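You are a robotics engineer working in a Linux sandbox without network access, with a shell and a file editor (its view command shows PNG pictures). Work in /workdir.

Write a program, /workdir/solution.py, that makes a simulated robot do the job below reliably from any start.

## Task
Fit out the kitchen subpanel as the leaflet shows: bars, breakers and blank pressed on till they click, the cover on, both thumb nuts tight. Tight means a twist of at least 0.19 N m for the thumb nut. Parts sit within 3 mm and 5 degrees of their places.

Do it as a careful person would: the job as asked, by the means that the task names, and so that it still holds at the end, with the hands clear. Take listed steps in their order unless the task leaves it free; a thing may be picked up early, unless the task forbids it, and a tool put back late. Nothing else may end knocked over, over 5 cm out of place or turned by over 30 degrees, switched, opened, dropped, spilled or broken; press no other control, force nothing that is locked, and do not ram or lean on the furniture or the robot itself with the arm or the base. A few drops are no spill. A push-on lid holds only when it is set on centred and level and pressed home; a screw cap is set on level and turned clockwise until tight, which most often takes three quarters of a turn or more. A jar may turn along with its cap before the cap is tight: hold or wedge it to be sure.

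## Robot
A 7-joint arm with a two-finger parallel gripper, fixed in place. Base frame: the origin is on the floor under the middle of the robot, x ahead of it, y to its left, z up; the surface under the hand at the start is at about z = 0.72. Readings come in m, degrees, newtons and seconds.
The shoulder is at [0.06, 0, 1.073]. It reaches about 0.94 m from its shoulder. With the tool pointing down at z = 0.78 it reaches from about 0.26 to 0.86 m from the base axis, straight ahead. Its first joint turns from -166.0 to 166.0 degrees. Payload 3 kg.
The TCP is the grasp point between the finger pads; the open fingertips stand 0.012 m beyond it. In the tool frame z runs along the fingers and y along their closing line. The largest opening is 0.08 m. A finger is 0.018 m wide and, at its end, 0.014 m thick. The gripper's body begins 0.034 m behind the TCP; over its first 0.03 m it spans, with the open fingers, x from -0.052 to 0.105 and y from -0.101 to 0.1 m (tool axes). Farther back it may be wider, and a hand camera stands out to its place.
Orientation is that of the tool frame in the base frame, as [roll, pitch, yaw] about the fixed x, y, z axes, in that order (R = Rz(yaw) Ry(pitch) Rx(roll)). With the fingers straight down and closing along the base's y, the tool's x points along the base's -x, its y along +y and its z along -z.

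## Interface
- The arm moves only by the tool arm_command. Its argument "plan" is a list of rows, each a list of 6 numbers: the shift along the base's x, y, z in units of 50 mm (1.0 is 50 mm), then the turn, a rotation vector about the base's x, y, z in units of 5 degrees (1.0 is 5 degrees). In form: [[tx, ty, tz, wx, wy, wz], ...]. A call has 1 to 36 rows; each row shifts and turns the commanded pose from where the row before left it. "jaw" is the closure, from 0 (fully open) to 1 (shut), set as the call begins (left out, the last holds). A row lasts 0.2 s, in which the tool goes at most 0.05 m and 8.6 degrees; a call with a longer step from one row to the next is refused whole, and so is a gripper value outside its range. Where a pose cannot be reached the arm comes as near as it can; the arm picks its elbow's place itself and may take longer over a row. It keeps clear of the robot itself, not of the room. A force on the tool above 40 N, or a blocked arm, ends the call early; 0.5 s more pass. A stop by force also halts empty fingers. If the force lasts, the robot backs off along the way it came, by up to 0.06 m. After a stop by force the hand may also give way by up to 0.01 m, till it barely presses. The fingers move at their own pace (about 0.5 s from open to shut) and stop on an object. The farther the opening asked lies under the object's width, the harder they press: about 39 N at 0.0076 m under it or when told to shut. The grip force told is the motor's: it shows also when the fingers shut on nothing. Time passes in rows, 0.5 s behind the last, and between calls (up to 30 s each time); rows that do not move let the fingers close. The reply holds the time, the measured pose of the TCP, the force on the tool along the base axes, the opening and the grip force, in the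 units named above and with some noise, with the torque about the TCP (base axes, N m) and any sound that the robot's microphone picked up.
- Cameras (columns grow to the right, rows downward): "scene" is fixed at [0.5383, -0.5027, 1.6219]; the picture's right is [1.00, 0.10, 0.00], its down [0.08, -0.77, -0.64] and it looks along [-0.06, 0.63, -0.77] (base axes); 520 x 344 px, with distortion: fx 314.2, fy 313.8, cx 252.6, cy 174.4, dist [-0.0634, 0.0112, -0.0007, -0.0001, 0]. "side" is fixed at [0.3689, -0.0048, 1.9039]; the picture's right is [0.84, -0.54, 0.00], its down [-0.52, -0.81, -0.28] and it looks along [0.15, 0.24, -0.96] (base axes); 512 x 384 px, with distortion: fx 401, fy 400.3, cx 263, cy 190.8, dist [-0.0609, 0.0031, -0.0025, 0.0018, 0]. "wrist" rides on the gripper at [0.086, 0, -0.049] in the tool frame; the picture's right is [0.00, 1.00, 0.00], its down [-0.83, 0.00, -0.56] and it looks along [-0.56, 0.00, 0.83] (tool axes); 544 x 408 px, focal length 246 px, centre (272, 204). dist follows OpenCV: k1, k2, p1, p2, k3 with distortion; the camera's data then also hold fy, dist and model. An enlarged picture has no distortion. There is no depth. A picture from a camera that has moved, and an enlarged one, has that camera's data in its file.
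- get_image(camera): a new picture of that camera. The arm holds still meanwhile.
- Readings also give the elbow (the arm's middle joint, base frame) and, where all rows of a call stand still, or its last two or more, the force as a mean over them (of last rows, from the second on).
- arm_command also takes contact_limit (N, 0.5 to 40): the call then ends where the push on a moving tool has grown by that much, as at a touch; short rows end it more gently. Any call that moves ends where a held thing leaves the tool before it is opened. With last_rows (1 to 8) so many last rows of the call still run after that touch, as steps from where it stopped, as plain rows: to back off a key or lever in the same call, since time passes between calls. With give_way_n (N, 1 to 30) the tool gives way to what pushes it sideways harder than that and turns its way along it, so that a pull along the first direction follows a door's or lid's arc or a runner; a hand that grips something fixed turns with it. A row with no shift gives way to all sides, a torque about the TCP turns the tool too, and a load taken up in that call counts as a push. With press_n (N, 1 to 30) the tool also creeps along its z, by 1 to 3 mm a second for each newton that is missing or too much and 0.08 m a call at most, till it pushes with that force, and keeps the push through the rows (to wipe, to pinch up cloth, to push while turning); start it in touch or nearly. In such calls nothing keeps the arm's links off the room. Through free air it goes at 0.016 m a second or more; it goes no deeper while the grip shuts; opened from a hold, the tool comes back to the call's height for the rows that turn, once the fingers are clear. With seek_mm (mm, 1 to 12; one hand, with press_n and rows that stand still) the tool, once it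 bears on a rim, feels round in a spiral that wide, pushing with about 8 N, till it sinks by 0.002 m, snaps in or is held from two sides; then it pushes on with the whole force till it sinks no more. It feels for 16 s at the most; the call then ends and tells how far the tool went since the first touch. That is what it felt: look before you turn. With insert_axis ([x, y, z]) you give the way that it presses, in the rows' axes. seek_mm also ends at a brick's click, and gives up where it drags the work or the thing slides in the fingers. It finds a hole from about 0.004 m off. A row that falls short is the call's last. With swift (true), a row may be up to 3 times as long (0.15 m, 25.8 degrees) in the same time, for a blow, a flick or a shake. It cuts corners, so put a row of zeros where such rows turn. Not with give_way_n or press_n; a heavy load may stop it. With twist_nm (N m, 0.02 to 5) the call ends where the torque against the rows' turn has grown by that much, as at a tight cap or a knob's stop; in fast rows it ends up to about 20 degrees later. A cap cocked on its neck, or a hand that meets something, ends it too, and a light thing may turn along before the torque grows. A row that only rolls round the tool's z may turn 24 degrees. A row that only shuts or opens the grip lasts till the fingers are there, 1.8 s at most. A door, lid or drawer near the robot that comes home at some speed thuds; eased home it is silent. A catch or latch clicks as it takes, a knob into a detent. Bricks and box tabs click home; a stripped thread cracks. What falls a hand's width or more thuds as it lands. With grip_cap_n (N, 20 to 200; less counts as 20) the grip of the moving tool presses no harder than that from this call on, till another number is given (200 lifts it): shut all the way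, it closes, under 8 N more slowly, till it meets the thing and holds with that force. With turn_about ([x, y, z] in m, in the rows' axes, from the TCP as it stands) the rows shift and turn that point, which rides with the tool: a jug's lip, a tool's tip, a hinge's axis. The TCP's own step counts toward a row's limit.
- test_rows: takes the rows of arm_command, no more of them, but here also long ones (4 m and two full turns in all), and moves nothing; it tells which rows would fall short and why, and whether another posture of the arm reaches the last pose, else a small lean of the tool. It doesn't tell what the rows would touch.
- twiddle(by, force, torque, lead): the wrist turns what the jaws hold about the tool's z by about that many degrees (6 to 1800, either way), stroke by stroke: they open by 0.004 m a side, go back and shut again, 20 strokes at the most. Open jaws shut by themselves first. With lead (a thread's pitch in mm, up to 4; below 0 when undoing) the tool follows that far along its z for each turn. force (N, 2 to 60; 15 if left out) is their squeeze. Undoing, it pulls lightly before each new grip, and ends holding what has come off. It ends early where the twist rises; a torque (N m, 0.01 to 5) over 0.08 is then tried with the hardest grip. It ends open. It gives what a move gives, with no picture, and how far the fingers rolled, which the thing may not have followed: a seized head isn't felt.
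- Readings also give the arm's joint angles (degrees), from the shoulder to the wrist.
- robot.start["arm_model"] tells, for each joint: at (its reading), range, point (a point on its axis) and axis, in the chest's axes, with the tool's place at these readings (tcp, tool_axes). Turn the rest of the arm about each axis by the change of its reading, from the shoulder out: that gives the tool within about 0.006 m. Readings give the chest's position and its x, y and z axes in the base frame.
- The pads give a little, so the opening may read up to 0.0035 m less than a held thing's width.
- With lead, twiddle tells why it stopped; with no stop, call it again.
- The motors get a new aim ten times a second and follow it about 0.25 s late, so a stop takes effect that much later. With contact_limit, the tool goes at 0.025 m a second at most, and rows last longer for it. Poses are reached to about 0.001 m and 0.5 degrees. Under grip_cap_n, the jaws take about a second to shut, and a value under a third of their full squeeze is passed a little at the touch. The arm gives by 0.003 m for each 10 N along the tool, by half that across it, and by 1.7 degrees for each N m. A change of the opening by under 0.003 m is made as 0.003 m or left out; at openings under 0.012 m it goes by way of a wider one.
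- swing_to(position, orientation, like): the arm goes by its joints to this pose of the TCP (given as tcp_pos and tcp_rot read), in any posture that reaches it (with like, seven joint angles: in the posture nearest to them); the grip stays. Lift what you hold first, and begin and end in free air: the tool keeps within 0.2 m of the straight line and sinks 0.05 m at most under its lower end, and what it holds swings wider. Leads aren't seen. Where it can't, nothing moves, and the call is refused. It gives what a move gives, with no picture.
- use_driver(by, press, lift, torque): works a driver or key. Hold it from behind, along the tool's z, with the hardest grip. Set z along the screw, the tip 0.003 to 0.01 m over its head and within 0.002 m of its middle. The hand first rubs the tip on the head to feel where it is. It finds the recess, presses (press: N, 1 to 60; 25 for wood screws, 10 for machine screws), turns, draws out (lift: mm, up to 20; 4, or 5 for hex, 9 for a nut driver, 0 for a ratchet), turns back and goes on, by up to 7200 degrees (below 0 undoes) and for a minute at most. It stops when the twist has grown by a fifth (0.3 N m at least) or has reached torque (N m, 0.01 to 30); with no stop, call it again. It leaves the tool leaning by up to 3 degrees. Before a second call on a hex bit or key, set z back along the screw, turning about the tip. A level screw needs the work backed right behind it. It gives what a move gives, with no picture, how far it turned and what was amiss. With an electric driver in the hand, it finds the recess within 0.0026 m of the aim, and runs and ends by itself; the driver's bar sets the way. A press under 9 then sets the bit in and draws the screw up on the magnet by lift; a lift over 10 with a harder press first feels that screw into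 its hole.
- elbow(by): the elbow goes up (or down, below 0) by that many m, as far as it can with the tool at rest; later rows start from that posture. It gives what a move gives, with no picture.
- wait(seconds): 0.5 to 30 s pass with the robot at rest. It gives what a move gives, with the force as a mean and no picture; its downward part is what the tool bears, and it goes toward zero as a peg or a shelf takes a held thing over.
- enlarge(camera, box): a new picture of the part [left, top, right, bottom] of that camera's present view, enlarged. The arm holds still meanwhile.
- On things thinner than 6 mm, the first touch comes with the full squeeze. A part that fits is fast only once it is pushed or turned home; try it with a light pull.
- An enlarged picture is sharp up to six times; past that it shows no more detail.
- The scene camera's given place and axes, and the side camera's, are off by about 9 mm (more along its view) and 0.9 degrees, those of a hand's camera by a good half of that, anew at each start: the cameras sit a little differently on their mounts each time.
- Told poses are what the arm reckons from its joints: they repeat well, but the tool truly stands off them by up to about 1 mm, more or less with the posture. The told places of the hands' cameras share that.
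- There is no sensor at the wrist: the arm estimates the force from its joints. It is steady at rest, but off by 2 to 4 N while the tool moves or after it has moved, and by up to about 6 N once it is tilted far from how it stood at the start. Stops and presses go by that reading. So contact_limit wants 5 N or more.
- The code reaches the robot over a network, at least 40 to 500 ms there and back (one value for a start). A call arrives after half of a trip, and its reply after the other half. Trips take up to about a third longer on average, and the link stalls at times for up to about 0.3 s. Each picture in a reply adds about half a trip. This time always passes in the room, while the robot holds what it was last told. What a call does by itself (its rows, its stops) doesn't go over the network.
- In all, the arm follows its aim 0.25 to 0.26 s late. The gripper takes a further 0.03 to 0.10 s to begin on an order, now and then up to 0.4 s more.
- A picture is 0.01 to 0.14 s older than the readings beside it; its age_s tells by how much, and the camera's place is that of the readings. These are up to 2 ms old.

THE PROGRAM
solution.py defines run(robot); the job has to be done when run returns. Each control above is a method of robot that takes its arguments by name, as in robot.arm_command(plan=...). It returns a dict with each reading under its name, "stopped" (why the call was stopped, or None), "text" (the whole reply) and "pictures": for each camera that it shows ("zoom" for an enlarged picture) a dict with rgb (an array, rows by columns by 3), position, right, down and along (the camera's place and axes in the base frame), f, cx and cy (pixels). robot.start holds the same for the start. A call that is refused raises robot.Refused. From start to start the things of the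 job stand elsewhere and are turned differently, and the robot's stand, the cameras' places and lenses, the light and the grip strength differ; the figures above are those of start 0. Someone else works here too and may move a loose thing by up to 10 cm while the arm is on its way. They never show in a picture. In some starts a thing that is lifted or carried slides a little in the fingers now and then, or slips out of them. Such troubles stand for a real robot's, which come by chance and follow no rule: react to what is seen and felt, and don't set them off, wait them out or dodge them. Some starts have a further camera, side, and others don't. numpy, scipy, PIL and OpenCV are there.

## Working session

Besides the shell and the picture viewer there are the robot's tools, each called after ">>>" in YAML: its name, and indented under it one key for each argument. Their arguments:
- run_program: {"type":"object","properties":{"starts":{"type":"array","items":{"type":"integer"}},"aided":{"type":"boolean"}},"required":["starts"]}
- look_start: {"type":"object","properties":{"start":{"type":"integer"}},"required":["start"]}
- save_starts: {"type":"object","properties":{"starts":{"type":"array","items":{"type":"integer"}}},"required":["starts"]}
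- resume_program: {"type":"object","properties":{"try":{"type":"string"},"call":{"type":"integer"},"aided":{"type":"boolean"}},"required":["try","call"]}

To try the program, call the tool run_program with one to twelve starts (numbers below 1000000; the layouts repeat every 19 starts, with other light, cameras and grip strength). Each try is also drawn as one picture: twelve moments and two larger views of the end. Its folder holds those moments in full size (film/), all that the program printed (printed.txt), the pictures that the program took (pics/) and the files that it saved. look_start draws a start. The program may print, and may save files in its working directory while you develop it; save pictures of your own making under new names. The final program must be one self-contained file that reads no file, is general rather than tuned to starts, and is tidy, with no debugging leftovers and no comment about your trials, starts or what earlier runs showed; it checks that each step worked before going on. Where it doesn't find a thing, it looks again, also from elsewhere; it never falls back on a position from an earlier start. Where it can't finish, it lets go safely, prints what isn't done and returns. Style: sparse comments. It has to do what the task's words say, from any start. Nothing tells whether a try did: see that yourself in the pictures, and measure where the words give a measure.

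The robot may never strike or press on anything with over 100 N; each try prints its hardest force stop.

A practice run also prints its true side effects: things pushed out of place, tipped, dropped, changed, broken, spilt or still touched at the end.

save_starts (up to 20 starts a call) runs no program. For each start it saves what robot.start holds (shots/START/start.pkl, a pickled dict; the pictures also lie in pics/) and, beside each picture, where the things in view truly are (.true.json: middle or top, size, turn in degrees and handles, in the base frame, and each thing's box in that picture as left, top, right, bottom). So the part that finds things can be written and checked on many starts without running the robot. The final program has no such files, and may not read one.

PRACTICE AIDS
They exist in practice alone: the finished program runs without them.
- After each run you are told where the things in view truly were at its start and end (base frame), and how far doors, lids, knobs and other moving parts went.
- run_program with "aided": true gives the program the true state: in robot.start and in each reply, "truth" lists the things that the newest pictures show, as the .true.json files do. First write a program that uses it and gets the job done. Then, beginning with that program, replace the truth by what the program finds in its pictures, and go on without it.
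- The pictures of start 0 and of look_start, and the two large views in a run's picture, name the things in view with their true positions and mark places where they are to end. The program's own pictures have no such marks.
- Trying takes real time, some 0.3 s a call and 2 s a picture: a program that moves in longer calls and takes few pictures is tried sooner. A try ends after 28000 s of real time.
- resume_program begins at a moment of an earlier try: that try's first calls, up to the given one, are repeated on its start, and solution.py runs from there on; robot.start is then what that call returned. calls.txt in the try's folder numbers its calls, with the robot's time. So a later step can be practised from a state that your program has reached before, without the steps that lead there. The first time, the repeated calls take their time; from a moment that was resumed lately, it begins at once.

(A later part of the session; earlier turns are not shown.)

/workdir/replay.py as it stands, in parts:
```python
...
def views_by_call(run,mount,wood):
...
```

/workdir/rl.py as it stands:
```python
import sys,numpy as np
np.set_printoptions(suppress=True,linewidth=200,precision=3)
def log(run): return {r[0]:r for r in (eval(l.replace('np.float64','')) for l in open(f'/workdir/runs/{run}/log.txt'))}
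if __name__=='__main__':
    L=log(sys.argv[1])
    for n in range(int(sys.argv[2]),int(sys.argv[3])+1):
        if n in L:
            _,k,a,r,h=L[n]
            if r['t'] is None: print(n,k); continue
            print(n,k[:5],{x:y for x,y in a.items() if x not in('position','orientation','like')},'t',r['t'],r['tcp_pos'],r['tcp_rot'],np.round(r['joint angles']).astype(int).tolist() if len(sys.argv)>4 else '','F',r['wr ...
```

>>> run_program:
  starts: [0,2,3,4,5,6,7,8,9,10,11,12]

```text
start 0: the program crashed; ended at 1198 s after 777 calls; force stops 0; side effects: none; picture: runs/028_start0/film.png
truly, at the start (base frame, m): subpanel cover middle [0.798, 0.002, 0.737], turned -57.0 degrees; neutral bar middle [0.277, 0.646, 0.728], turned -178.0 degrees; ground bar middle [0.174, 0.471, 0.728], turned -140.0 degrees; double breaker middle [0.545, 0.647, 0.745], turned -55.0 degrees; red breaker middle [0.62, 0.386, 0.754], turned 37.0 degrees; blue breaker middle [0.455, 0.519, 0.732], turned 157.0 degrees; yellow breaker middle [0.375, 0.183, 0.732], turned -106.0 degrees; yellow breaker middle [0.573, 0.489, 0.732], turned 165.0 degrees; red breaker middle [0.133, 0.593, 0.732], turned 142.0 degrees; blue breaker middle [0.256, 0.349, 0.732], turned -147.0 degrees; thumb nut middle [0.188, 0.385, 0.728], turned 110.0 degrees; thumb nut middle [0.53, 0.075, 0.728], turned -146.0 degrees; filler blank middle [0.368, 0.381, 0.732], turned 126.0 degrees
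truly, at the end (base frame, m): subpanel cover middle [0.545, 0.261, 0.805], turned -45.0 degrees; ground bar middle [0.494, 0.211, 0.746], turned 135.0 degrees; double breaker middle [0.481, 0.325, 0.776], turned -45.0 degrees; red breaker middle [0.508, 0.298, 0.776], turned -45.0 degrees; blue breaker middle [0.526, 0.28, 0.776], turned -45.0 degrees; yellow breaker middle [0.563, 0.243, 0.776], turned -45.0 degrees; yellow breaker middle [0.581, 0.225, 0.776], turned -45.0 degrees; red breaker middle [0.599, 0.207, 0.776], turned -44.0 degrees; blue breaker middle [0.617, 0.189, 0.776], turned -45.0 degrees; thumb nut middle [0.447, 0.359, 0.799], turned 107.0 degrees; thumb nut middle [0.642, 0.164, 0.799], turned -127.0 degrees; filler blank middle [0.368, 0.381, 0.732], turned 126.0 degrees; subpanel leaflet middle [0.825, 0.511, 0.853], turned -53.0 degrees
arm did not arrive (stopped in row 2: the held thing left the tool; the commanded pose is now the measured one).
Trying again: something is in the way of the red breaker.
Trying again: something is in the way of the red breaker.
Trying again: something is in the way of the red breaker.
Trying again: something is in the way of the red breaker.
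Trying again: the blue breaker slipped out.
Trying again: the thumb nut slipped out.
Trying again: the arm did not arrive (stopped in row 1: the held thing left the tool; the commanded pose is now the measured one).
Traceback (most recent call last):
  File "solution.py", line 1943, in run
    _run(Counting(robot)); note('cpu',round(time.process_time()),'MB',resource.getrusage(0).ru_maxrss//1024)
    ~~~~^^^^^^^^^^^^^^^^^
  File "solution.py", line 1868, in run
    fitter.carry_out(kind, seat)
    ~~~~~~~~~~~~~~~~^^^^^^^^^^^^
  File "solution.py", line 1939, in co
    note(kind.name); _co(j,kind,seat); j.count+=1; save(j,str(j.count))
                     ~~~^^^^^^^^^^^^^
  File "solution.py", line 1851, in carry_out
    self.persist(self.install, kind, seat)
    ~~~~~~~~~~~~^^^^^^^^^^^^^^^^^^^^^^^^^^
  File "solution.py", line 1844, in persist
    return action(*args)
  File "solution.py", line 1818, in install
    self.screw_down(seat)
    ~~~~~~~~~~~~~~~^^^^^^
  File "solution.py", line 1724, in screw_down
    self.run_down(hand)
    ~~~~~~~~~~~~~^^^^^^
  File "solution.py", line 1745, in run_down
    height = self.nut_height(hand)
  File "solution.py", line 1892, in g
    try: r=f(self,*a,**k)
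           ~^^^^^^^^^^^^^
  File "solution.py", line 1732, in nut_height
    arm.follow([raised(hand, HIGH_GRIP)], gap=NUT_GAP, turn=20)
    ~~~~~~~~~~^^^^^^^^^^^^^^^^^^^^^^^^^^^^^^^^^^^^^^^^^^^^^^^^^
  File "solution.py", line 785, in follow
    if self.note(self.robot.arm_command(plan=rows[i:i + 36], **options)):
                 ~~~~~~~~~~~~~~~~~~~~~~^^^^^^^^^^^^^^^^^^^^^^^^^^^^^^^^
  File "solution.py", line 1905, in g
    s.n+=1; r=f(**a)
              ~^^^^^
Refused: row 4 steps farther than a row can; nothing moved

start 2: the program ran to its end; ended at 1421 s after 846 calls; force stops 0; side effects: none; picture: runs/028_start2/film.png
truly, at the start (base frame, m): subpanel cover middle [0.599, -0.238, 0.737], turned 52.0 degrees; neutral bar middle [0.635, 0.335, 0.728], turned 158.0 degrees; ground bar middle [0.457, 0.679, 0.728], turned 113.0 degrees; double breaker middle [0.612, 0.403, 0.745], turned 110.0 degrees; red breaker middle [0.346, 0.3, 0.732], turned -175.0 degrees; blue breaker middle [0.487, 0.473, 0.732], turned 179.0 degrees; yellow breaker middle [0.368, 0.541, 0.732], turned 38.0 degrees; yellow breaker middle [0.336, 0.166, 0.732], turned 84.0 degrees; red breaker middle [0.621, 0.514, 0.732], turned -18.0 degrees; blue breaker middle [0.35, 0.434, 0.732], turned -76.0 degrees; thumb nut middle [0.489, 0.373, 0.728], turned -180.0 degrees; thumb nut middle [0.685, 0.235, 0.728], turned 105.0 degrees; filler blank middle [0.606, 0.639, 0.732], turned 143.0 degrees
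truly, at the end (base frame, m): subpanel cover middle [0.52, 0.149, 0.805], turned 90.0 degrees; neutral bar middle [0.592, 0.15, 0.746], turned -90.0 degrees; ground bar middle [0.448, 0.15, 0.746], turned 90.0 degrees; double breaker middle [0.52, 0.24, 0.776], turned -90.0 degrees; red breaker middle [0.52, 0.073, 0.776], turned -90.0 degrees; blue breaker middle [0.52, 0.176, 0.776], turned -90.0 degrees; yellow breaker middle [0.52, 0.124, 0.776], turned -90.0 degrees; yellow breaker middle [0.52, 0.098, 0.776], turned -90.0 degrees; red breaker middle [0.52, 0.202, 0.776], turned -90.0 degrees; blue breaker middle [0.52, 0.047, 0.776], turned -90.0 degrees; thumb nut middle [0.52, 0.288, 0.799], turned -155.0 degrees; thumb nut middle [0.52, 0.012, 0.799], turned -94.0 degrees; filler blank middle [0.52, 0.149, 0.799], turned 90.0 degrees; subpanel leaflet middle [0.84, 0.207, 0.853], turned -97.0 degrees
Trying again: the ground bar is not where it was.
The subpanel is fitted out.

start 3: the program crashed; ended at 1174 s after 750 calls; force stops 0; side effects: sub blank is still touched; picture: runs/028_start3/film.png
truly, at the start (base frame, m): subpanel cover middle [0.158, -0.606, 0.737], turned 53.0 degrees; neutral bar middle [0.556, 0.013, 0.728], turned -86.0 degrees; ground bar middle [0.683, -0.074, 0.728], turned -23.0 degrees; double breaker middle [0.673, -0.361, 0.745], turned -117.0 degrees; red breaker middle [0.411, -0.132, 0.754], turned 136.0 degrees; blue breaker middle [0.647, 0.142, 0.732], turned 107.0 degrees; yellow breaker middle [0.554, -0.218, 0.754], turned 35.0 degrees; yellow breaker middle [0.879, -0.138, 0.732], turned -91.0 degrees; red breaker middle [0.581, -0.115, 0.732], turned -1.0 degrees; blue breaker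 middle [0.779, 0.038, 0.732], turned 116.0 degrees; thumb nut middle [0.465, -0.009, 0.728], turned -49.0 degrees; thumb nut middle [0.198, -0.282, 0.728], turned 151.0 degrees; filler blank middle [0.625, -0.283, 0.732], turned 56.0 degrees
truly, at the end (base frame, m): subpanel cover middle [0.403, -0.333, 0.805], turned -135.0 degrees; neutral bar middle [0.454, -0.383, 0.746], turned 45.0 degrees; ground bar middle [0.352, -0.281, 0.746], turned 45.0 degrees; double breaker middle [0.467, -0.268, 0.776], turned -135.0 degrees; red breaker middle [0.44, -0.296, 0.776], turned -135.0 degrees; blue breaker middle [0.33, -0.405, 0.776], turned -135.0 degrees; yellow breaker middle [0.385, -0.351, 0.776], turned -135.0 degrees; yellow breaker middle [0.367, -0.369, 0.776], turned -135.0 degrees; red breaker middle [0.348, -0.387, 0.776], turned -135.0 degrees; blue breaker middle [0.421, -0.314, 0.776], turned -135.0 degrees; thumb nut middle [0.305, -0.43, 0.799], turned -152.0 degrees; thumb nut middle [0.501, -0.235, 0.799], turned -117.0 degrees; filler blank middle [0.403, -0.334, 0.8], turned 45.0 degrees; subpanel leaflet middle [0.721, -0.555, 0.853], turned -130.0 degrees
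Traceback (most recent call last):
  File "solution.py", line 1943, in run
    _run(Counting(robot)); note('cpu',round(time.process_time()),'MB',resource.getrusage(0).ru_maxrss//1024)
    ~~~~^^^^^^^^^^^^^^^^^
  File "solution.py", line 1868, in run
    fitter.carry_out(kind, seat)
    ~~~~~~~~~~~~~~~~^^^^^^^^^^^^
  File "solution.py", line 1939, in co
    note(kind.name); _co(j,kind,seat); j.count+=1; save(j,str(j.count))
                     ~~~^^^^^^^^^^^^^
  File "solution.py", line 1851, in carry_out
    self.persist(self.install, kind, seat)
    ~~~~~~~~~~~~^^^^^^^^^^^^^^^^^^^^^^^^^^
  File "solution.py", line 1844, in persist
    return action(*args)
  File "solution.py", line 1816, in install
    put(self.fetch(kind, self.ways_in(kind, seat)))
    ~~~^^^^^^^^^^^^^^^^^^^^^^^^^^^^^^^^^^^^^^^^^^^^
  File "solution.py", line 1677, in snap_in
    if not self.press_till_click(snaps):
           ~~~~~~~~~~~~~~~~~~~~~^^^^^^^
  File "solution.py", line 1663, in press_till_click
    arm.press(force)
    ~~~~~~~~~^^^^^^^
  File "solution.py", line 1892, in g
    try: r=f(self,*a,**k)
           ~^^^^^^^^^^^^^
  File "solution.py", line 810, in press
    if not self.hold_still(6, press_n=force, insert_axis=[0, 0, -1], **options):
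           ~~~~~~~~~~~~~~~^^^^^^^^^^^^^^^^^^^^^^^^^^^^^^^^^^^^^^^^^^^^^^^^^^^^^
  File "solution.py", line 806, in hold_still
    return self.note(self.robot.arm_command(plan=[[0.0] * 6] * rows, **options))
                     ~~~~~~~~~~~~~~~~~~~~~~^^^^^^^^^^^^^^^^^^^^^^^^^^^^^^^^^^^^
  File "solution.py", line 1905, in g
    s.n+=1; r=f(**a)
              ~^^^^^
Refused: 34 is not a number from 1 to 30

start 4: the program ran to its end; ended at 1505 s after 891 calls; force stops 1, the hardest at 40 N; side effects: none; picture: runs/028_start4/film.png
truly, at the start (base frame, m): subpanel cover middle [0.661, -0.213, 0.737], turned 8.0 degrees; neutral bar middle [0.656, 0.597, 0.728], turned 25.0 degrees; ground bar middle [0.766, 0.443, 0.728], turned 0.0 degrees; double breaker middle [0.731, 0.363, 0.754], turned -94.0 degrees; red breaker middle [0.638, 0.336, 0.732], turned 116.0 degrees; blue breaker middle [0.619, 0.455, 0.732], turned -104.0 degrees; yellow breaker middle [0.451, 0.479, 0.732], turned -9.0 degrees; yellow breaker middle [0.522, 0.412, 0.732], turned -128.0 degrees; red breaker middle [0.417, 0.331, 0.732], turned -158.0 degrees; blue breaker middle [0.788, 0.221, 0.732], turned 33.0 degrees; thumb nut middle [0.453, 0.235, 0.728], turned 147.0 degrees; thumb nut middle [0.457, -0.029, 0.728], turned 167.0 degrees; filler blank middle [0.476, 0.606, 0.732], turned -103.0 degrees
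truly, at the end (base frame, m): subpanel cover middle [0.62, 0.1, 0.805], turned 90.0 degrees; neutral bar middle [0.692, 0.1, 0.746], turned -90.0 degrees; ground bar middle [0.548, 0.1, 0.746], turned -90.0 degrees; double breaker middle [0.62, 0.19, 0.776], turned -90.0 degrees; red breaker middle [0.62, 0.152, 0.776], turned -90.0 degrees; blue breaker middle [0.62, 0.126, 0.776], turned -90.0 degrees; yellow breaker middle [0.62, 0.048, 0.776], turned -90.0 degrees; yellow breaker middle [0.62, 0.074, 0.776], turned -90.0 degrees; red breaker middle [0.62, 0.023, 0.776], turned -90.0 degrees; blue breaker middle [0.62, -0.003, 0.776], turned -90.0 degrees; thumb nut middle [0.62, 0.238, 0.799], turned -113.0 degrees; thumb nut middle [0.62, -0.038, 0.799], turned 4.0 degrees; filler blank middle [0.62, 0.1, 0.799], turned -90.0 degrees
Trying again: the arm did not arrive (the held thing left the tool; the commanded pose is now the measured one).
The subpanel is fitted out.

start 5: the program ran to its end; ended at 1460 s after 963 calls; force stops 0; side effects: none; picture: runs/028_start5/film.png
truly, at the start (base frame, m): subpanel cover middle [0.781, 0.167, 0.737], turned 137.0 degrees; neutral bar middle [-0.001, 0.564, 0.728], turned -63.0 degrees; ground bar middle [-0.022, 0.49, 0.728], turned -45.0 degrees; double breaker middle [0.152, 0.738, 0.745], turned -76.0 degrees; red breaker middle [0.276, 0.606, 0.732], turned -32.0 degrees; blue breaker middle [0.198, 0.272, 0.732], turned -56.0 degrees; yellow breaker middle [0.225, 0.508, 0.732], turned -90.0 degrees; yellow breaker middle [0.114, 0.439, 0.732], turned -56.0 degrees; red breaker middle [0.083, 0.62, 0.732], turned 133.0 degrees; blue breaker middle [0.337, 0.791, 0.732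], turned 53.0 degrees; thumb nut middle [0.347, 0.194, 0.728], turned -26.0 degrees; thumb nut middle [0.205, 0.389, 0.728], turned 162.0 degrees; filler blank middle [0.481, 0.518, 0.732], turned 119.0 degrees
truly, at the end (base frame, m): subpanel cover middle [0.403, 0.332, 0.805], turned 135.0 degrees; ground bar middle [0.352, 0.281, 0.746], turned -45.0 degrees; double breaker middle [0.339, 0.396, 0.776], turned -45.0 degrees; red breaker middle [0.367, 0.369, 0.776], turned -45.0 degrees; blue breaker middle [0.385, 0.351, 0.776], turned -45.0 degrees; yellow breaker middle [0.44, 0.296, 0.776], turned -45.0 degrees; yellow breaker middle [0.421, 0.314, 0.776], turned -45.0 degrees; red breaker middle [0.458, 0.278, 0.776], turned -45.0 degrees; blue breaker middle [0.476, 0.259, 0.776], turned -45.0 degrees; thumb nut middle [0.501, 0.235, 0.799], turned 159.0 degrees; thumb nut middle [0.305, 0.43, 0.799], turned 62.0 degrees; filler blank middle [0.403, 0.332, 0.799], turned -45.0 degrees
Trying again: the ground bar slipped out.
Trying again: the red breaker slipped out.
Trying again: the arm did not arrive (the held thing left the tool; the commanded pose is now the measured one).
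Trying again: the blue breaker slipped out.
The subpanel is fitted out.

start 6: the program ran to its end; ended at 1220 s after 768 calls; force stops 1, the hardest at 40 N; side effects: none; picture: runs/028_start6/film.png
truly, at the start (base frame, m): subpanel cover middle [0.883, 0.058, 0.737], turned 81.0 degrees; neutral bar middle [0.218, 0.635, 0.728], turned -127.0 degrees; ground bar middle [0.26, 0.54, 0.728], turned 99.0 degrees; double breaker middle [0.421, 0.539, 0.745], turned 178.0 degrees; red breaker middle [0.593, 0.471, 0.732], turned 30.0 degrees; blue breaker middle [0.385, 0.66, 0.732], turned -157.0 degrees; yellow breaker middle [0.199, 0.4, 0.732], turned 59.0 degrees; yellow breaker middle [0.39, 0.387, 0.754], turned -52.0 degrees; red breaker middle [0.115, 0.544, 0.732], turned 30.0 degrees; blue breaker middle [0.293, 0.333, 0.732], turned 177.0 degrees; thumb nut middle [0.413, 0.159, 0.728], turned -144.0 degrees; thumb nut middle [0.361, 0.434, 0.728], turned -122.0 degrees; filler blank middle [0.418, 0.795, 0.732], turned 139.0 degrees
truly, at the end (base frame, m): subpanel cover middle [0.545, 0.262, 0.805], turned 135.0 degrees; neutral bar middle [0.595, 0.312, 0.746], turned 135.0 degrees; ground bar middle [0.494, 0.211, 0.746], turned 135.0 degrees; double breaker middle [0.481, 0.325, 0.776], turned -45.0 degrees; red breaker middle [0.508, 0.298, 0.776], turned -46.0 degrees; blue breaker middle [0.526, 0.28, 0.776], turned -46.0 degrees; yellow breaker middle [0.581, 0.225, 0.776], turned -45.0 degrees; yellow breaker middle [0.563, 0.243, 0.776], turned -45.0 degrees; red breaker middle [0.599, 0.207, 0.776], turned -45.0 degrees; blue breaker middle [0.617, 0.189, 0.776], turned -45.0 degrees; thumb nut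 middle [0.447, 0.359, 0.799], turned 68.0 degrees; thumb nut middle [0.642, 0.164, 0.799], turned 6.0 degrees; filler blank middle [0.545, 0.262, 0.799], turned -45.0 degrees
The subpanel is fitted out.

start 7: the program ran to its end; ended at 784 s after 575 calls; force stops 2, the hardest at 40 N; side effects: none; picture: runs/028_start7/film.png
truly, at the start (base frame, m): subpanel cover middle [0.814, -0.093, 0.737], turned 35.0 degrees; neutral bar middle [0.198, 0.527, 0.728], turned -47.0 degrees; ground bar middle [0.161, 0.487, 0.728], turned -56.0 degrees; double breaker middle [0.352, 0.654, 0.745], turned 44.0 degrees; red breaker middle [0.117, 0.405, 0.732], turned -166.0 degrees; blue breaker middle [0.31, 0.532, 0.732], turned 133.0 degrees; yellow breaker middle [0.342, 0.368, 0.732], turned 70.0 degrees; yellow breaker middle [0.418, 0.479, 0.732], turned -58.0 degrees; red breaker middle [0.254, 0.277, 0.732], turned -78.0 degrees; blue breaker middle [0.457, 0.404, 0.732], turned 161.0 degrees; thumb nut middle [0.655, 0.038, 0.728], turned 120.0 degrees; thumb nut middle [0.418, 0.322, 0.728], turned 139.0 degrees; filler blank middle [0.483, 0.618, 0.732], turned 22.0 degrees
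truly, at the end (base frame, m): subpanel cover middle [0.814, -0.093, 0.737], turned 35.0 degrees; neutral bar middle [0.595, 0.242, 0.746], turned -45.0 degrees; ground bar middle [0.494, 0.14, 0.746], turned 135.0 degrees; double breaker middle [0.481, 0.255, 0.776], turned -45.0 degrees; red breaker middle [0.508, 0.227, 0.776], turned -45.0 degrees; blue breaker middle [0.526, 0.209, 0.776], turned -45.0 degrees; yellow breaker middle [0.581, 0.154, 0.776], turned -45.0 degrees; yellow breaker middle [0.563, 0.173, 0.776], turned -45.0 degrees; red breaker middle [0.599, 0.136, 0.776], turned -45.0 degrees; blue breaker middle [0.457, 0.404, 0.732], turned 161.0 degrees; thumb nut middle [0.655, 0.038, 0.728], turned 120.0 degrees; thumb nut middle [0.418, 0.322, 0.728], turned 139.0 degrees; filler blank middle [0.483, 0.618, 0.732], turned 22.0 degrees
Trying again: the arm did not arrive (the held thing left the tool; the commanded pose is now the measured one).
Trying again: something is in the way of the red breaker.
Trying again: something is in the way of the red breaker.
Trying again: something is in the way of the blue breaker.
Trying again: something is in the way of the blue breaker.
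Trying again: something is in the way of the blue breaker.
Trying again: something is in the way of the blue breaker.
Trying again: something is in the way of the blue breaker.
Trying again: something is in the way of the blue breaker.
Trying again: something is in the way of the blue breaker.
Trying again: something is in the way of the blue breaker.
Trying again: something is in the way of the blue breaker.
Trying again: something is in the way of the blue breaker.
Trying again: something is in the way of the blue breaker.
Trying again: something is in the way of the blue breaker.
Giving up: something is in the way of the blue breaker. Not fitted: blue breaker, cover, thumb nut, thumb nut, blank.

start 8: the program ran to its end; ended at 1500 s after 974 calls; force stops 0; side effects: none; picture: runs/028_start8/film.png
truly, at the start (base frame, m): subpanel cover middle [0.769, 0.061, 0.737], turned 27.0 degrees; neutral bar middle [0.294, 0.776, 0.728], turned 11.0 degrees; ground bar middle [0.207, 0.564, 0.728], turned 70.0 degrees; double breaker middle [0.327, 0.501, 0.745], turned 74.0 degrees; red breaker middle [0.559, 0.493, 0.732], turned 27.0 degrees; blue breaker middle [0.081, 0.424, 0.732], turned -131.0 degrees; yellow breaker middle [0.056, 0.627, 0.732], turned -23.0 degrees; yellow breaker middle [0.345, 0.631, 0.732], turned -169.0 degrees; red breaker middle [0.264, 0.295, 0.732], turned -24.0 degrees; blue breaker middle [0.256, 0.428, 0.732], turned 51.0 degrees; thumb nut middle [0.655, 0.346, 0.728], turned 7.0 degrees; thumb nut middle [0.184, 0.38, 0.728], turned -76.0 degrees; filler blank middle [0.148, 0.728, 0.732], turned -130.0 degrees
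truly, at the end (base frame, m): subpanel cover middle [0.473, 0.332, 0.805], turned 135.0 degrees; neutral bar middle [0.525, 0.383, 0.746], turned -45.0 degrees; ground bar middle [0.423, 0.281, 0.746], turned -45.0 degrees; double breaker middle [0.41, 0.396, 0.776], turned -45.0 degrees; red breaker middle [0.528, 0.278, 0.776], turned -45.0 degrees; blue breaker middle [0.456, 0.351, 0.776], turned -45.0 degrees; yellow breaker middle [0.51, 0.296, 0.776], turned -45.0 degrees; yellow breaker middle [0.492, 0.314, 0.776], turned -45.0 degrees; red breaker middle [0.437, 0.369, 0.776], turned -45.0 degrees; blue breaker middle [0.547, 0.259, 0.776], turned -45.0 degrees; thumb nut middle [0.571, 0.235, 0.799], turned -69.0 degrees; thumb nut middle [0.376, 0.43, 0.799], turned -86.0 degrees; filler blank middle [0.473, 0.332, 0.799], turned 135.0 degrees
Trying again: the arm did not arrive (the held thing left the tool; the commanded pose is now the measured one).
Trying again: the arm did not arrive (stopped in row 2: the held thing left the tool; the commanded pose is now the measured one).
Trying again: something is in the way of the blue breaker.
Trying again: the blue breaker slipped out.
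Trying again: the yellow breaker slipped out.
Trying again: something is in the way of the yellow breaker.
Trying again: something is in the way of the blue breaker.
Trying again: the arm did not arrive (the held thing left the tool; the commanded pose is now the measured one).
Trying again: something is in the way of the blue breaker.
Trying again: the hand met something.
The subpanel is fitted out.

start 9: the program ran to its end; ended at 1455 s after 786 calls; force stops 0; side effects: none; picture: runs/028_start9/film.png
truly, at the start (base frame, m): subpanel cover middle [0.909, 0.026, 0.737], turned 122.0 degrees; neutral bar middle [0.233, 0.43, 0.728], turned -41.0 degrees; ground bar middle [0.307, 0.49, 0.728], turned 71.0 degrees; double breaker middle [0.554, 0.524, 0.745], turned -57.0 degrees; red breaker middle [0.306, 0.635, 0.732], turned -143.0 degrees; blue breaker middle [0.534, 0.684, 0.732], turned 144.0 degrees; yellow breaker middle [0.398, 0.355, 0.732], turned -162.0 degrees; yellow breaker middle [0.461, 0.443, 0.732], turned -101.0 degrees; red breaker middle [0.417, 0.576, 0.732], turned -20.0 degrees; blue breaker middle [0.317, 0.388, 0.754], turned -41.0 degrees; thumb nut middle [0.562, 0.113, 0.728], turned 138.0 degrees; thumb nut middle [0.43, 0.209, 0.728], turned 118.0 degrees; filler blank middle [0.389, 0.715, 0.732], turned 136.0 degrees
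truly, at the end (base frame, m): subpanel cover middle [0.617, 0.261, 0.805], turned -45.0 degrees; ground bar middle [0.564, 0.211, 0.746], turned -45.0 degrees; double breaker middle [0.551, 0.325, 0.776], turned -45.0 degrees; red breaker middle [0.579, 0.298, 0.776], turned -45.0 degrees; blue breaker middle [0.688, 0.189, 0.776], turned -45.0 degrees; yellow breaker middle [0.633, 0.243, 0.776], turned -45.0 degrees; yellow breaker middle [0.652, 0.225, 0.776], turned -45.0 degrees; red breaker middle [0.67, 0.207, 0.776], turned -45.0 degrees; blue breaker middle [0.597, 0.28, 0.776], turned -45.0 degrees; thumb nut middle [0.518, 0.359, 0.799], turned 50.0 degrees; thumb nut middle [0.713, 0.164, 0.799], turned -66.0 degrees; filler blank middle [0.617, 0.261, 0.799], turned 135.0 degrees
The subpanel is fitted out.

start 10: the program ran to its end; ended at 2135 s after 1598 calls; force stops 0; side effects: none; picture: runs/028_start10/film.png
truly, at the start (base frame, m): subpanel cover middle [0.678, 0.116, 0.737], turned -141.0 degrees; neutral bar middle [-0.062, 0.589, 0.728], turned -166.0 degrees; ground bar middle [0.05, 0.539, 0.73], turned 34.0 degrees; double breaker middle [0.506, 0.515, 0.745], turned 78.0 degrees; red breaker middle [0.291, 0.501, 0.754], turned -61.0 degrees; blue breaker middle [0.199, 0.506, 0.732], turned 160.0 degrees; yellow breaker middle [0.332, 0.675, 0.732], turned 38.0 degrees; yellow breaker middle [0.087, 0.718, 0.732], turned -80.0 degrees; red breaker middle [0.114, 0.445, 0.754], turned -41.0 degrees; blue breaker middle [0.17, 0.403, 0.732], turned 161.0 degrees; thumb nut middle [0.255, 0.231, 0.728], turned 11.0 degrees; thumb nut middle [0.363, 0.175, 0.728], turned 123.0 degrees; filler blank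 middle [0.216, 0.626, 0.732], turned 93.0 degrees
truly, at the end (base frame, m): subpanel cover middle [0.403, 0.332, 0.805], turned -45.0 degrees; neutral bar middle [0.454, 0.383, 0.746], turned -45.0 degrees; ground bar middle [0.352, 0.281, 0.746], turned 135.0 degrees; double breaker middle [0.339, 0.396, 0.776], turned -45.0 degrees; red breaker middle [0.458, 0.278, 0.776], turned -45.0 degrees; blue breaker middle [0.385, 0.351, 0.776], turned -45.0 degrees; yellow breaker middle [0.421, 0.314, 0.776], turned -45.0 degrees; yellow breaker middle [0.44, 0.296, 0.776], turned -45.0 degrees; red breaker middle [0.367, 0.369, 0.776], turned -45.0 degrees; blue breaker middle [0.476, 0.259, 0.776], turned -45.0 degrees; thumb nut middle [0.306, 0.43, 0.799], turned 57.0 degrees; thumb nut middle [0.44, 0.184, 0.799], turned 105.0 degrees; filler blank middle [0.216, 0.626, 0.732], turned 93.0 degrees
Trying again: the arm did not arrive (the held thing left the tool; the commanded pose is now the measured one).
Trying again: the thumb nut is not to be found.
Trying again: the thumb nut is not to be found.
Trying again: the thumb nut is not to be found.
Trying again: the thumb nut is not to be found.
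Trying again: the thumb nut is not to be found.
Trying again: the thumb nut is not to be found.
Trying again: the thumb nut is not to be found.
Trying again: the thumb nut is not to be found.
Trying again: the thumb nut is not to be found.
Trying again: the thumb nut is not to be found.
Trying again: the thumb nut is not to be found.
Trying again: the thumb nut is not to be found.
Giving up: the thumb nut is not to be found. Not fitted: thumb nut, blank.

start 11: the program ran to its end; ended at 1349 s after 790 calls; force stops 1, the hardest at 40 N; side effects: none; picture: runs/028_start11/film.png
truly, at the start (base frame, m): subpanel cover middle [0.777, 0.106, 0.737], turned 102.0 degrees; neutral bar middle [0.257, 0.717, 0.73], turned 49.0 degrees; ground bar middle [0.04, 0.645, 0.728], turned -68.0 degrees; double breaker middle [0.435, 0.536, 0.745], turned -109.0 degrees; red breaker middle [0.094, 0.74, 0.732], turned -28.0 degrees; blue breaker middle [-0.078, 0.618, 0.732], turned 172.0 degrees; yellow breaker middle [0.201, 0.473, 0.732], turned -17.0 degrees; yellow breaker middle [0.0, 0.514, 0.732], turned -12.0 degrees; red breaker middle [0.307, 0.617, 0.732], turned -55.0 degrees; blue breaker middle [0.127, 0.566, 0.732], turned 151.0 degrees; thumb nut middle [0.089, 0.486, 0.728], turned -150.0 degrees; thumb nut middle [0.22, 0.289, 0.728], turned -61.0 degrees; filler blank middle [0.316, 0.82, 0.732], turned -130.0 degrees
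truly, at the end (base frame, m): subpanel cover middle [0.403, 0.333, 0.805], turned 135.0 degrees; neutral bar middle [0.454, 0.383, 0.746], turned 135.0 degrees; ground bar middle [0.352, 0.281, 0.746], turned -45.0 degrees; double breaker middle [0.339, 0.396, 0.776], turned -45.0 degrees; red breaker middle [0.458, 0.278, 0.776], turned -45.0 degrees; blue breaker middle [0.476, 0.259, 0.776], turned -45.0 degrees; yellow breaker middle [0.44, 0.296, 0.776], turned -45.0 degrees; yellow breaker middle [0.421, 0.314, 0.776], turned -45.0 degrees; red breaker middle [0.367, 0.369, 0.776], turned -45.0 degrees; blue breaker middle [0.385, 0.351, 0.776], turned -45.0 degrees; thumb nut middle [0.501, 0.235, 0.799], turned -80.0 degrees; thumb nut middle [0.306, 0.43, 0.799], turned 25.0 degrees; filler blank middle [0.403, 0.333, 0.799], turned 135.0 degrees
The subpanel is fitted out.

start 12: the program ran to its end; ended at 1475 s after 930 calls; force stops 1, the hardest at 40 N; side effects: none; picture: runs/028_start12/film.png
truly, at the start (base frame, m): subpanel cover middle [0.747, 0.124, 0.737], turned 128.0 degrees; neutral bar middle [0.445, 0.632, 0.728], turned 83.0 degrees; ground bar middle [0.248, 0.613, 0.728], turned -48.0 degrees; double breaker middle [0.343, 0.513, 0.745], turned 139.0 degrees; red breaker middle [0.547, 0.489, 0.732], turned 72.0 degrees; blue breaker middle [0.135, 0.584, 0.732], turned 75.0 degrees; yellow breaker middle [0.204, 0.384, 0.732], turned 150.0 degrees; yellow breaker middle [0.173, 0.752, 0.732], turned -108.0 degrees; red breaker middle [0.009, 0.622, 0.732], turned -126.0 degrees; blue breaker middle [0.215, 0.473, 0.732], turned -25.0 degrees; thumb nut middle [0.397, 0.181, 0.728], turned -16.0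 degrees; thumb nut middle [0.277, 0.298, 0.728], turned 139.0 degrees; filler blank middle [0.425, 0.755, 0.732], turned -155.0 degrees
truly, at the end (base frame, m): subpanel cover middle [0.474, 0.332, 0.805], turned -45.0 degrees; neutral bar middle [0.525, 0.383, 0.746], turned 135.0 degrees; ground bar middle [0.423, 0.281, 0.746], turned -45.0 degrees; double breaker middle [0.41, 0.396, 0.776], turned -45.0 degrees; red breaker middle [0.529, 0.277, 0.776], turned -45.0 degrees; blue breaker middle [0.547, 0.259, 0.776], turned -45.0 degrees; yellow breaker middle [0.492, 0.314, 0.776], turned -45.0 degrees; yellow breaker middle [0.51, 0.296, 0.776], turned -45.0 degrees; red breaker middle [0.437, 0.369, 0.776], turned -45.0 degrees; blue breaker middle [0.456, 0.35, 0.776], turned -45.0 degrees; thumb nut middle [0.571, 0.235, 0.799], turned -33.0 degrees; thumb nut middle [0.376, 0.43, 0.799], turned 45.0 degrees; filler blank middle [0.474, 0.332, 0.799], turned 135.0 degrees
Trying again: something is in the way of the yellow breaker.
Trying again: something is in the way of the yellow breaker.
Trying again: the hand met something.
Trying again: something is in the way of the blue breaker.
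Trying again: the hand met something.
Trying again: something is in the way of the blue breaker.
The subpanel is fitted out.
```

```bash
cd /workdir
tail -qn1 runs/028_start{2,4,5,6,8,9,11,12}/trace.txt | tr '\n' ';'; echo; echo == 3; sed -n '/^blank/,$p' runs/028_start3/trace.txt | cut -c1-150; python3 rl.py 028_start3 742 752 | cut -c1-260; echo == 0; tail -12 runs/028_start0/trace.txt | cut -c1-150; python3 rl.py 028_start0 772 778 | cut -c1-220; echo == 7; sed -n '/checkpoint 8/,$p' runs/028_start7/trace.txt | cut -c1-150 | head -8
```

```text
cpu 91 MB 190;cpu 116 MB 189;cpu 99 MB 192;cpu 88 MB 190;cpu 112 MB 190;cpu 93 MB 189;cpu 86 MB 190;cpu 107 MB 188;
== 3
blank
  inspect True bla [-192.  123.] rest0 n712
  take tilt 36 w 33.4 gap 33.4 grip 31.8 F -2.1 n720
  set_down tilt 34 ag 0.80 inhand [ 1.7  0.  -0.3  0.1  2.5 -0.1] n728
  inspect True bla [-276.   -4.] rest0 n731
  take tilt 0 w 33.4 gap 33.4 grip 31.6 F -0.8 n738
  sight hand 0.76 [-2.2  0.1  1.9 -0.   2.4  0.1] panel 0.87 [ 0.2  0.1 -0. ] n742
  sight hand 0.88 [-2.9  0.2  2.5  0.1  6.9  0.2] panel 0.99 [ 0.2  0.4 -0. ] n744
  lower_to touch 0.9 n746
  press 12 z 809.9 F 10.55 snaps 9 pops 0 n747
  press 20 z 809.6 F 19.14 snaps 9 pops 0 n748
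  press 28 z 809.4 F 27.24 snaps 9 pops 0 n749
742 enlarge
743 arm_c {'plan': 2, 'contact_limit': 8} t 1163.9 [0.4012, -0.3346, 0.8266] [-179.9, 2.3, -134.8]  F [0.3, 0.2, 0.4] Mz 0.01 gap 0.0334  
744 enlarge
745 arm_c {'plan': 2} t 1165.0 [0.4009, -0.3349, 0.8267] [179.8, 6.7, -134.8]  F [1.1, 1.6, 1.4] Mz -0.02 gap 0.0334  
746 arm_c {'plan': 15, 'contact_limit': 6} t 1168.8 [0.4018, -0.3352, 0.8106] [179.9, 6.6, -134.8]  F [0.5, 1.5, 4.5] Mz -0.02 gap 0.0334 stopped in row 15: the force on the tool changed by as much as was ask 
747 arm_c {'plan': 6, 'press_n': 12, 'insert_axis': [0, 0, -1]} t 1170.5 [0.4016, -0.3355, 0.8099] [180.0, 6.9, -134.7]  F [1.6, 4.3, 11.7] Mz 0.0 gap 0.0334  
748 arm_c {'plan': 6, 'press_n': 20, 'insert_axis': [0, 0, -1]} t 1172.3 [0.4017, -0.3355, 0.8096] [-179.9, 6.8, -134.7]  F [-0.3, 6.5, 19.3] Mz 0.03 gap 0.0334  
749 arm_c {'plan': 6, 'press_n': 28, 'insert_axis': [0, 0, -1]} t 1174.0 [0.4017, -0.3354, 0.8094] [-179.8, 6.8, -134.7]  F [-1.9, 9.3, 27.5] Mz 0.01 gap 0.0334  
== 0
  inspect True thu [ 276. -128.] rest0 n733
  take: TROUBLE the thumb nut slipped out n740
  forget thu [ 277. -130.] rest0 n740
  inspect True thu [ 276. -129.] rest0 n746
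  take tilt 0 w 26.0 gap 25.6 grip 38.7 F -1.4 n753
  lower_to: TROUBLE the arm did not arrive (stopped in row 1: the held thing left the tool; the commanded pose is now the measured one) n754
  forget thu [ 277. -130.] rest0 n754
  inspect True thu [ 253. -172.] rest0 n760
  take tilt 0 w 26.0 gap 24.0 grip 38.9 F 0.0 n767
  sight hand 0.86 [ 2.   0.2  4.5  0.3 -1.4 -0. ] panel 0.92 [ 0.7  0.1 -0. ] n769
  sight hand 0.83 [ 2.7  0.2  3.9  0.3 -1.1 -0. ] panel 0.97 [0.9 0.3 0. ] n771
  lower_to touch -3.3 n773
772 arm_c {'plan': 2} t 1187.9 [0.6404, 0.1639, 0.8388] [179.9, -1.3, -30.2]  F [-0.4, 0.2, -1.0] Mz 0.07 gap 0.024  
773 arm_c {'plan': 17, 'contact_limit': 6} t 1191.9 [0.6413, 0.1636, 0.8159] [179.6, -1.0, -30.2]  F [0.8, -1.5, -1.3] Mz 0.12 gap 0.024  
774 enlarge
775 arm_c {'plan': 5} t 1194.6 [0.6414, 0.1637, 0.8142] [-179.5, -1.2, -60.2]  F [3.4, -1.4, -1.5] Mz 0.05 gap 0.024  
777 arm_c {'plan': 8, 'jaw': 0.6} t 1197.6 [0.6404, 0.1638, 0.8797] [-179.5, -1.3, -60.2]  F [-0.4, -0.4, -0.8] Mz -0.06 gap 0.032  
== 7
checkpoint 8 487
blue breaker
  inspect True blu [-213.   88.] rest2 n490
  take: TROUBLE something is in the way of the blue breaker n496
  inspect True blu [-213.   88.] rest2 n500
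  take: TROUBLE something is in the way of the blue breaker n503
  inspect True blu [-213.   87.] rest2 n507
  take: TROUBLE something is in the way of the blue breaker n510
```

```bash
cd /workdir && for s in 0 2 3 4 5 6 8 9 10 11 12; do echo == $s; grep -E "nut_height|stroke" runs/028_start$s/trace.txt | sed -E 's/ n[0-9]+$//; s/ +/ /g; s/ nut_height/h/; s/ stroke//' | tr '\n' ' ' | sed -E 's/ h/ /g' | cut -c1-900; echo; done
```

```text
== 0
h 5.7  2.4  0.0  [ 1 14 12 8 2 1 5 1 3 3] [83 83 83 83 83 83 83 83 83 83]  [ -4 -7 -14 9 37 56 61 40 39 33] [16 13 10 3 3 3 6 10 16 19]  [ 21 15 6 -6 -19 9 58 52 46 42] [22 19 16 13 10 3 3 10 13 19] 

== 2
h 5.8  2.6  -0.3  [ -3 7 -2 -4 2 -6 0 -12 -14 -10] [80 80 80 80 80 80 80 80 80 80]  [-11 -21 29 51 46 33 34 36 20 1] [12 7 4 4 7 12 15 20 20 23]  [ 3 -8 -22 10 49 34 22 31 21 4] [17 15 10 4 4 10 15 20 20 23]  5.8  2.5  0.3  [-5 -1 4 -5 2 -3 -8 -3 -1 2] [77 77 77 77 77 77 77 77 77 77]  [ 39 35 26 8 24 18 9 1 -13 -10] [12 15 20 20 23 20 20 15 12 4]  [49 29 25 25 15 17 14 8 -2 -1] [ 4 10 15 20 20 23 20 20 15 12] 

== 3
h 6.0  2.0  0.3  [12 13 5 1 5 5 7 8 8 0] [79 79 79 79 79 79 79 79 79 79]  [-4 2 0 0 -2 -6 -8 9 6 2] [3 3 3 3 3 3 3 3 3 3]  [ 6 2 -7 -8 6 9 8 7 0 3] [11 11 11 11 11 11 11 11 11 3]  [ 0 -5 2 4 13 6 3 6 0 2] [3 3 3 3 3 3 3 3 3 3]  [ 8 18 36 32 51 65 49 37 41 34] [ 3 3 3 3 3 3 7 15 18 18]  [ 21 10 13 14 -10 39 58 39 34 50] [22 18 18 15 7 3 7 11 15 18]  5.8  2.4  0.1  [ 7 8 -3 -7 -3 -7 -6 -1 -6 -6] [83 83 83 83 83 83 83 83 83 83]  [-8 9 44 63 43 38 30 31 20 10] [11 3 3 3 11 15 18 22 22 22]  [ 8 -21 -15 30 41 34 29 13 16 9] [15 11 3 3 11 15 18 18 22 22] 

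== 4
h 5.9  2.4  -0.1  [-17 -3 -7 -4 -9 -11 -16 -13 -3 -19] [85 85 85 85 85 85 85 85 85 85]  [-11 -10 -39 8 29 42 24 23 22 17] [16 12 6 4 5 10 13 17 20 22]  [ 5 -22 -2 -5 37 31 28 9 31 2] [19 16 12 5 4 7 12 16 19 22]  5.6  2.1  -0.2  [ 0 -5 -16 -8 -4 -12 3 -6 -9 -13] [83 83 83 83 83 83 83 83 83 83]  [-11 -26 -15 -23 -7 -3 -22 -3 -7 -16] [18 18 18 18 18 18 18 18 18 18]  [-10 -15 9 -13 -17 -1 -6 3 -2 1] [20 20 20 20 20 20 20 22 22 22]  [-11 -8 -22 -12 -1 8 16 27 43 42] [20 18 14 10 5 4 4 4 4 4]  [ 15 24 18 10 1 1 8 -22 -32 26] [14 19 22 22 22 19 16 11 5 4] 

== 5
h 5.9  2.4  0.2  [ 9 9 12 8 7 -4 1 -2 7 3] [81 81 81 81 81 81 81 81 81 81]  [-1 11 -8 16 62 61 58 43 55 42] [17 14 8 3 4 4 4 10 15 17]  [ 17 1 -12 -11 -10 18 53 40 47 34] [20 19 16 12 7 3 4 8 14 17]  5.8  2.5  -0.2  [ 6 0 2 9 3 0 -3 -4 2 3] [82 82 82 82 82 82 82 82 82 82]  [ 5 -2 -21 29 67 45 45 34 26 21] [15 10 4 3 4 10 14 17 19 20]  [ 9 -5 -23 14 46 46 46 30 32 22] [16 12 7 3 3 8 14 16 17 20] 

== 6
h 5.9  2.1  -0.1  [ 6 11 10 8 0 9 13 2 3 12] [80 80 80 80 80 80 80 80 80 80]  [ 2 1 -3 -7 9 21 6 10 7 8] [21 21 21 21 21 21 21 21 21 21]  [ 2 4 9 4 10 13 18 15 -3 22] [17 17 17 17 17 17 17 11 4 4]  [38 48 48 69 68 58 43 34 34 33] [ 8 8 8 8 8 14 17 17 21 21]  [21 4 -3 43 72 56 75 60 55 33] [17 11 8 4 4 8 11 17 17 21]  6.0  2.8  0.5  [13 0 -8 5 5 4 13 8 2 4] [83 83 83 83 83 83 83 83 83 83]  [55 34 21 27 17 7 -6 -7 39 76] [17 21 21 21 17 17 11 8 4 4]  [ 32 47 47 28 27 11 9 -12 29 72] [17 17 21 21 21 17 14 8 4 4] 

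== 8
h 6.0  2.3  0.1  [-13 -11 -7 -14 -12 -8 -11 -2 -6 -7] [78 78 78 78 78 78 78 78 78 78]  [ 13 2 -2 -18 27 16 37 54 65 57] [19 15 12 4 4 4 4 4 4 4]  [50 35 25 27 18 4 12 -2 -6 33] [15 19 19 23 19 19 15 8 4 4]  5.7  2.1  0.1  [-11 -10 -1 -2 0 -4 -3 -8 -6 -8] [74 74 74 74 74 74 74 74 74 74]  [ -1 -7 2 7 -5 -19 -21 -14 -18 -10] [4 4 4 4 4 4 4 4 4 4]  [-11 -13 -7 -6 2 0 -13 -8 2 3] [8 8 4 4 4 4 4 4 4 4]  [ 3 13 30 32 39 43 37 29 19 7] [ 8 8 8 8 8 12 15 19 19 19]  [ -6 -6 -17 23 40 50 45 47 42 30] [15 12 4 4 4 4 8 15 15 19] 

== 9
h 5.6  2.4  0.2  [ -3 -3 -8 -1 -7 -1 -11 -9 -1 4] [77 77 77 77 77 77 77 77 77 77]  [ 29 16 6 2 -3 -22 20 44 46 67] [22 20 19 16 12 6 4 4 4 4]  [ 27 16 19 10 8 -1 -8 -11 -3 45] [14 18 20 22 20 18 14 10 4 4]  5.8  2.5  0.2  [-16 -7 -6 3 8 2 1 -4 -3 -9] [84 84 84 84 84 84 84 84 84 84]  [ 12 -13 -3 48 65 57 41 37 10 -2] [14 10 4 2 7 11 14 18 20 20]  [ 1 -6 -23 19 61 43 43 39 26 17] [17 13 7 4 5 10 14 17 20 22] 

== 10
h 6.2  2.5  -0.0  [ 7 23 24 9 13 3 12 4 4 16] [80 80 80 80 80 80 80 80 80 80]  [30 17 9 20 35 50 62 79 52 39] [19 16 10 3 3 3 3 6 10 16]  [ 28 41 7 -11 9 3 3 56 51 50] [22 22 22 19 16 10 6 3 10 13] 

== 11
h 6.0  2.4  0.5  [ 12 -4 -22 -18 -12 -3 -6 -5 2 7] [79 79 79 79 79 79 79 79 79 79]  [ 5 -12 22 51 45 29 29 37 34 9] [13 6 4 4 6 13 15 20 22 22]  [-5 0 -9 28 55 24 43 23 32 27] [17 13 6 4 4 11 15 20 22 22]  5.6  2.3  -0.1  [16 26 18 8 2 5 21 8 -2 5] [81 81 81 81 81 81 81 81 81 81]  [19 22 -4 -4 36 51 73 70 63 55] [20 15 11 4 4 4 4 4 6 13]  [ 31 28 29 18 12 -5 -23 18 60 55] [20 22 22 20 17 13 6 4 6 11] 

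== 12
h 5.7  2.2  0.3  [ -9 5 15 -5 -4 1 0 -11 -3 -8] [81 81 81 81 81 81 81 81 81 81]  [ -7 3 -1 -2 -2 7 -10 -9 8 -2] [22 22 22 22 22 22 22 22 22 22]  [ 1 -10 12 -5 -5 1 11 16 32 37] [20 20 20 15 11 4 4 4 4 4]  [ 50 30 32 21 4 18 -6 3 -11 41] [13 17 20 22 22 20 17 13 9 4]  [ 45 23 22 29 14 16 8 -5 0 -15] [11 15 20 22 22 22 20 15 11 4]  5.6  2.3  -0.9  [ 6 0 -2 4 -13 11 9 10 -10 1] [81 81 81 81 81 81 81 81 81 81]  [ 14 3 -10 6 16 45 49 55 36 13] [20 15 11 4 4 4 4 4 11 15]  [ 4 12 13 13 16 -12 -25 35 32 38] [22 22 22 20 15 11 4 4 9 13] 
```

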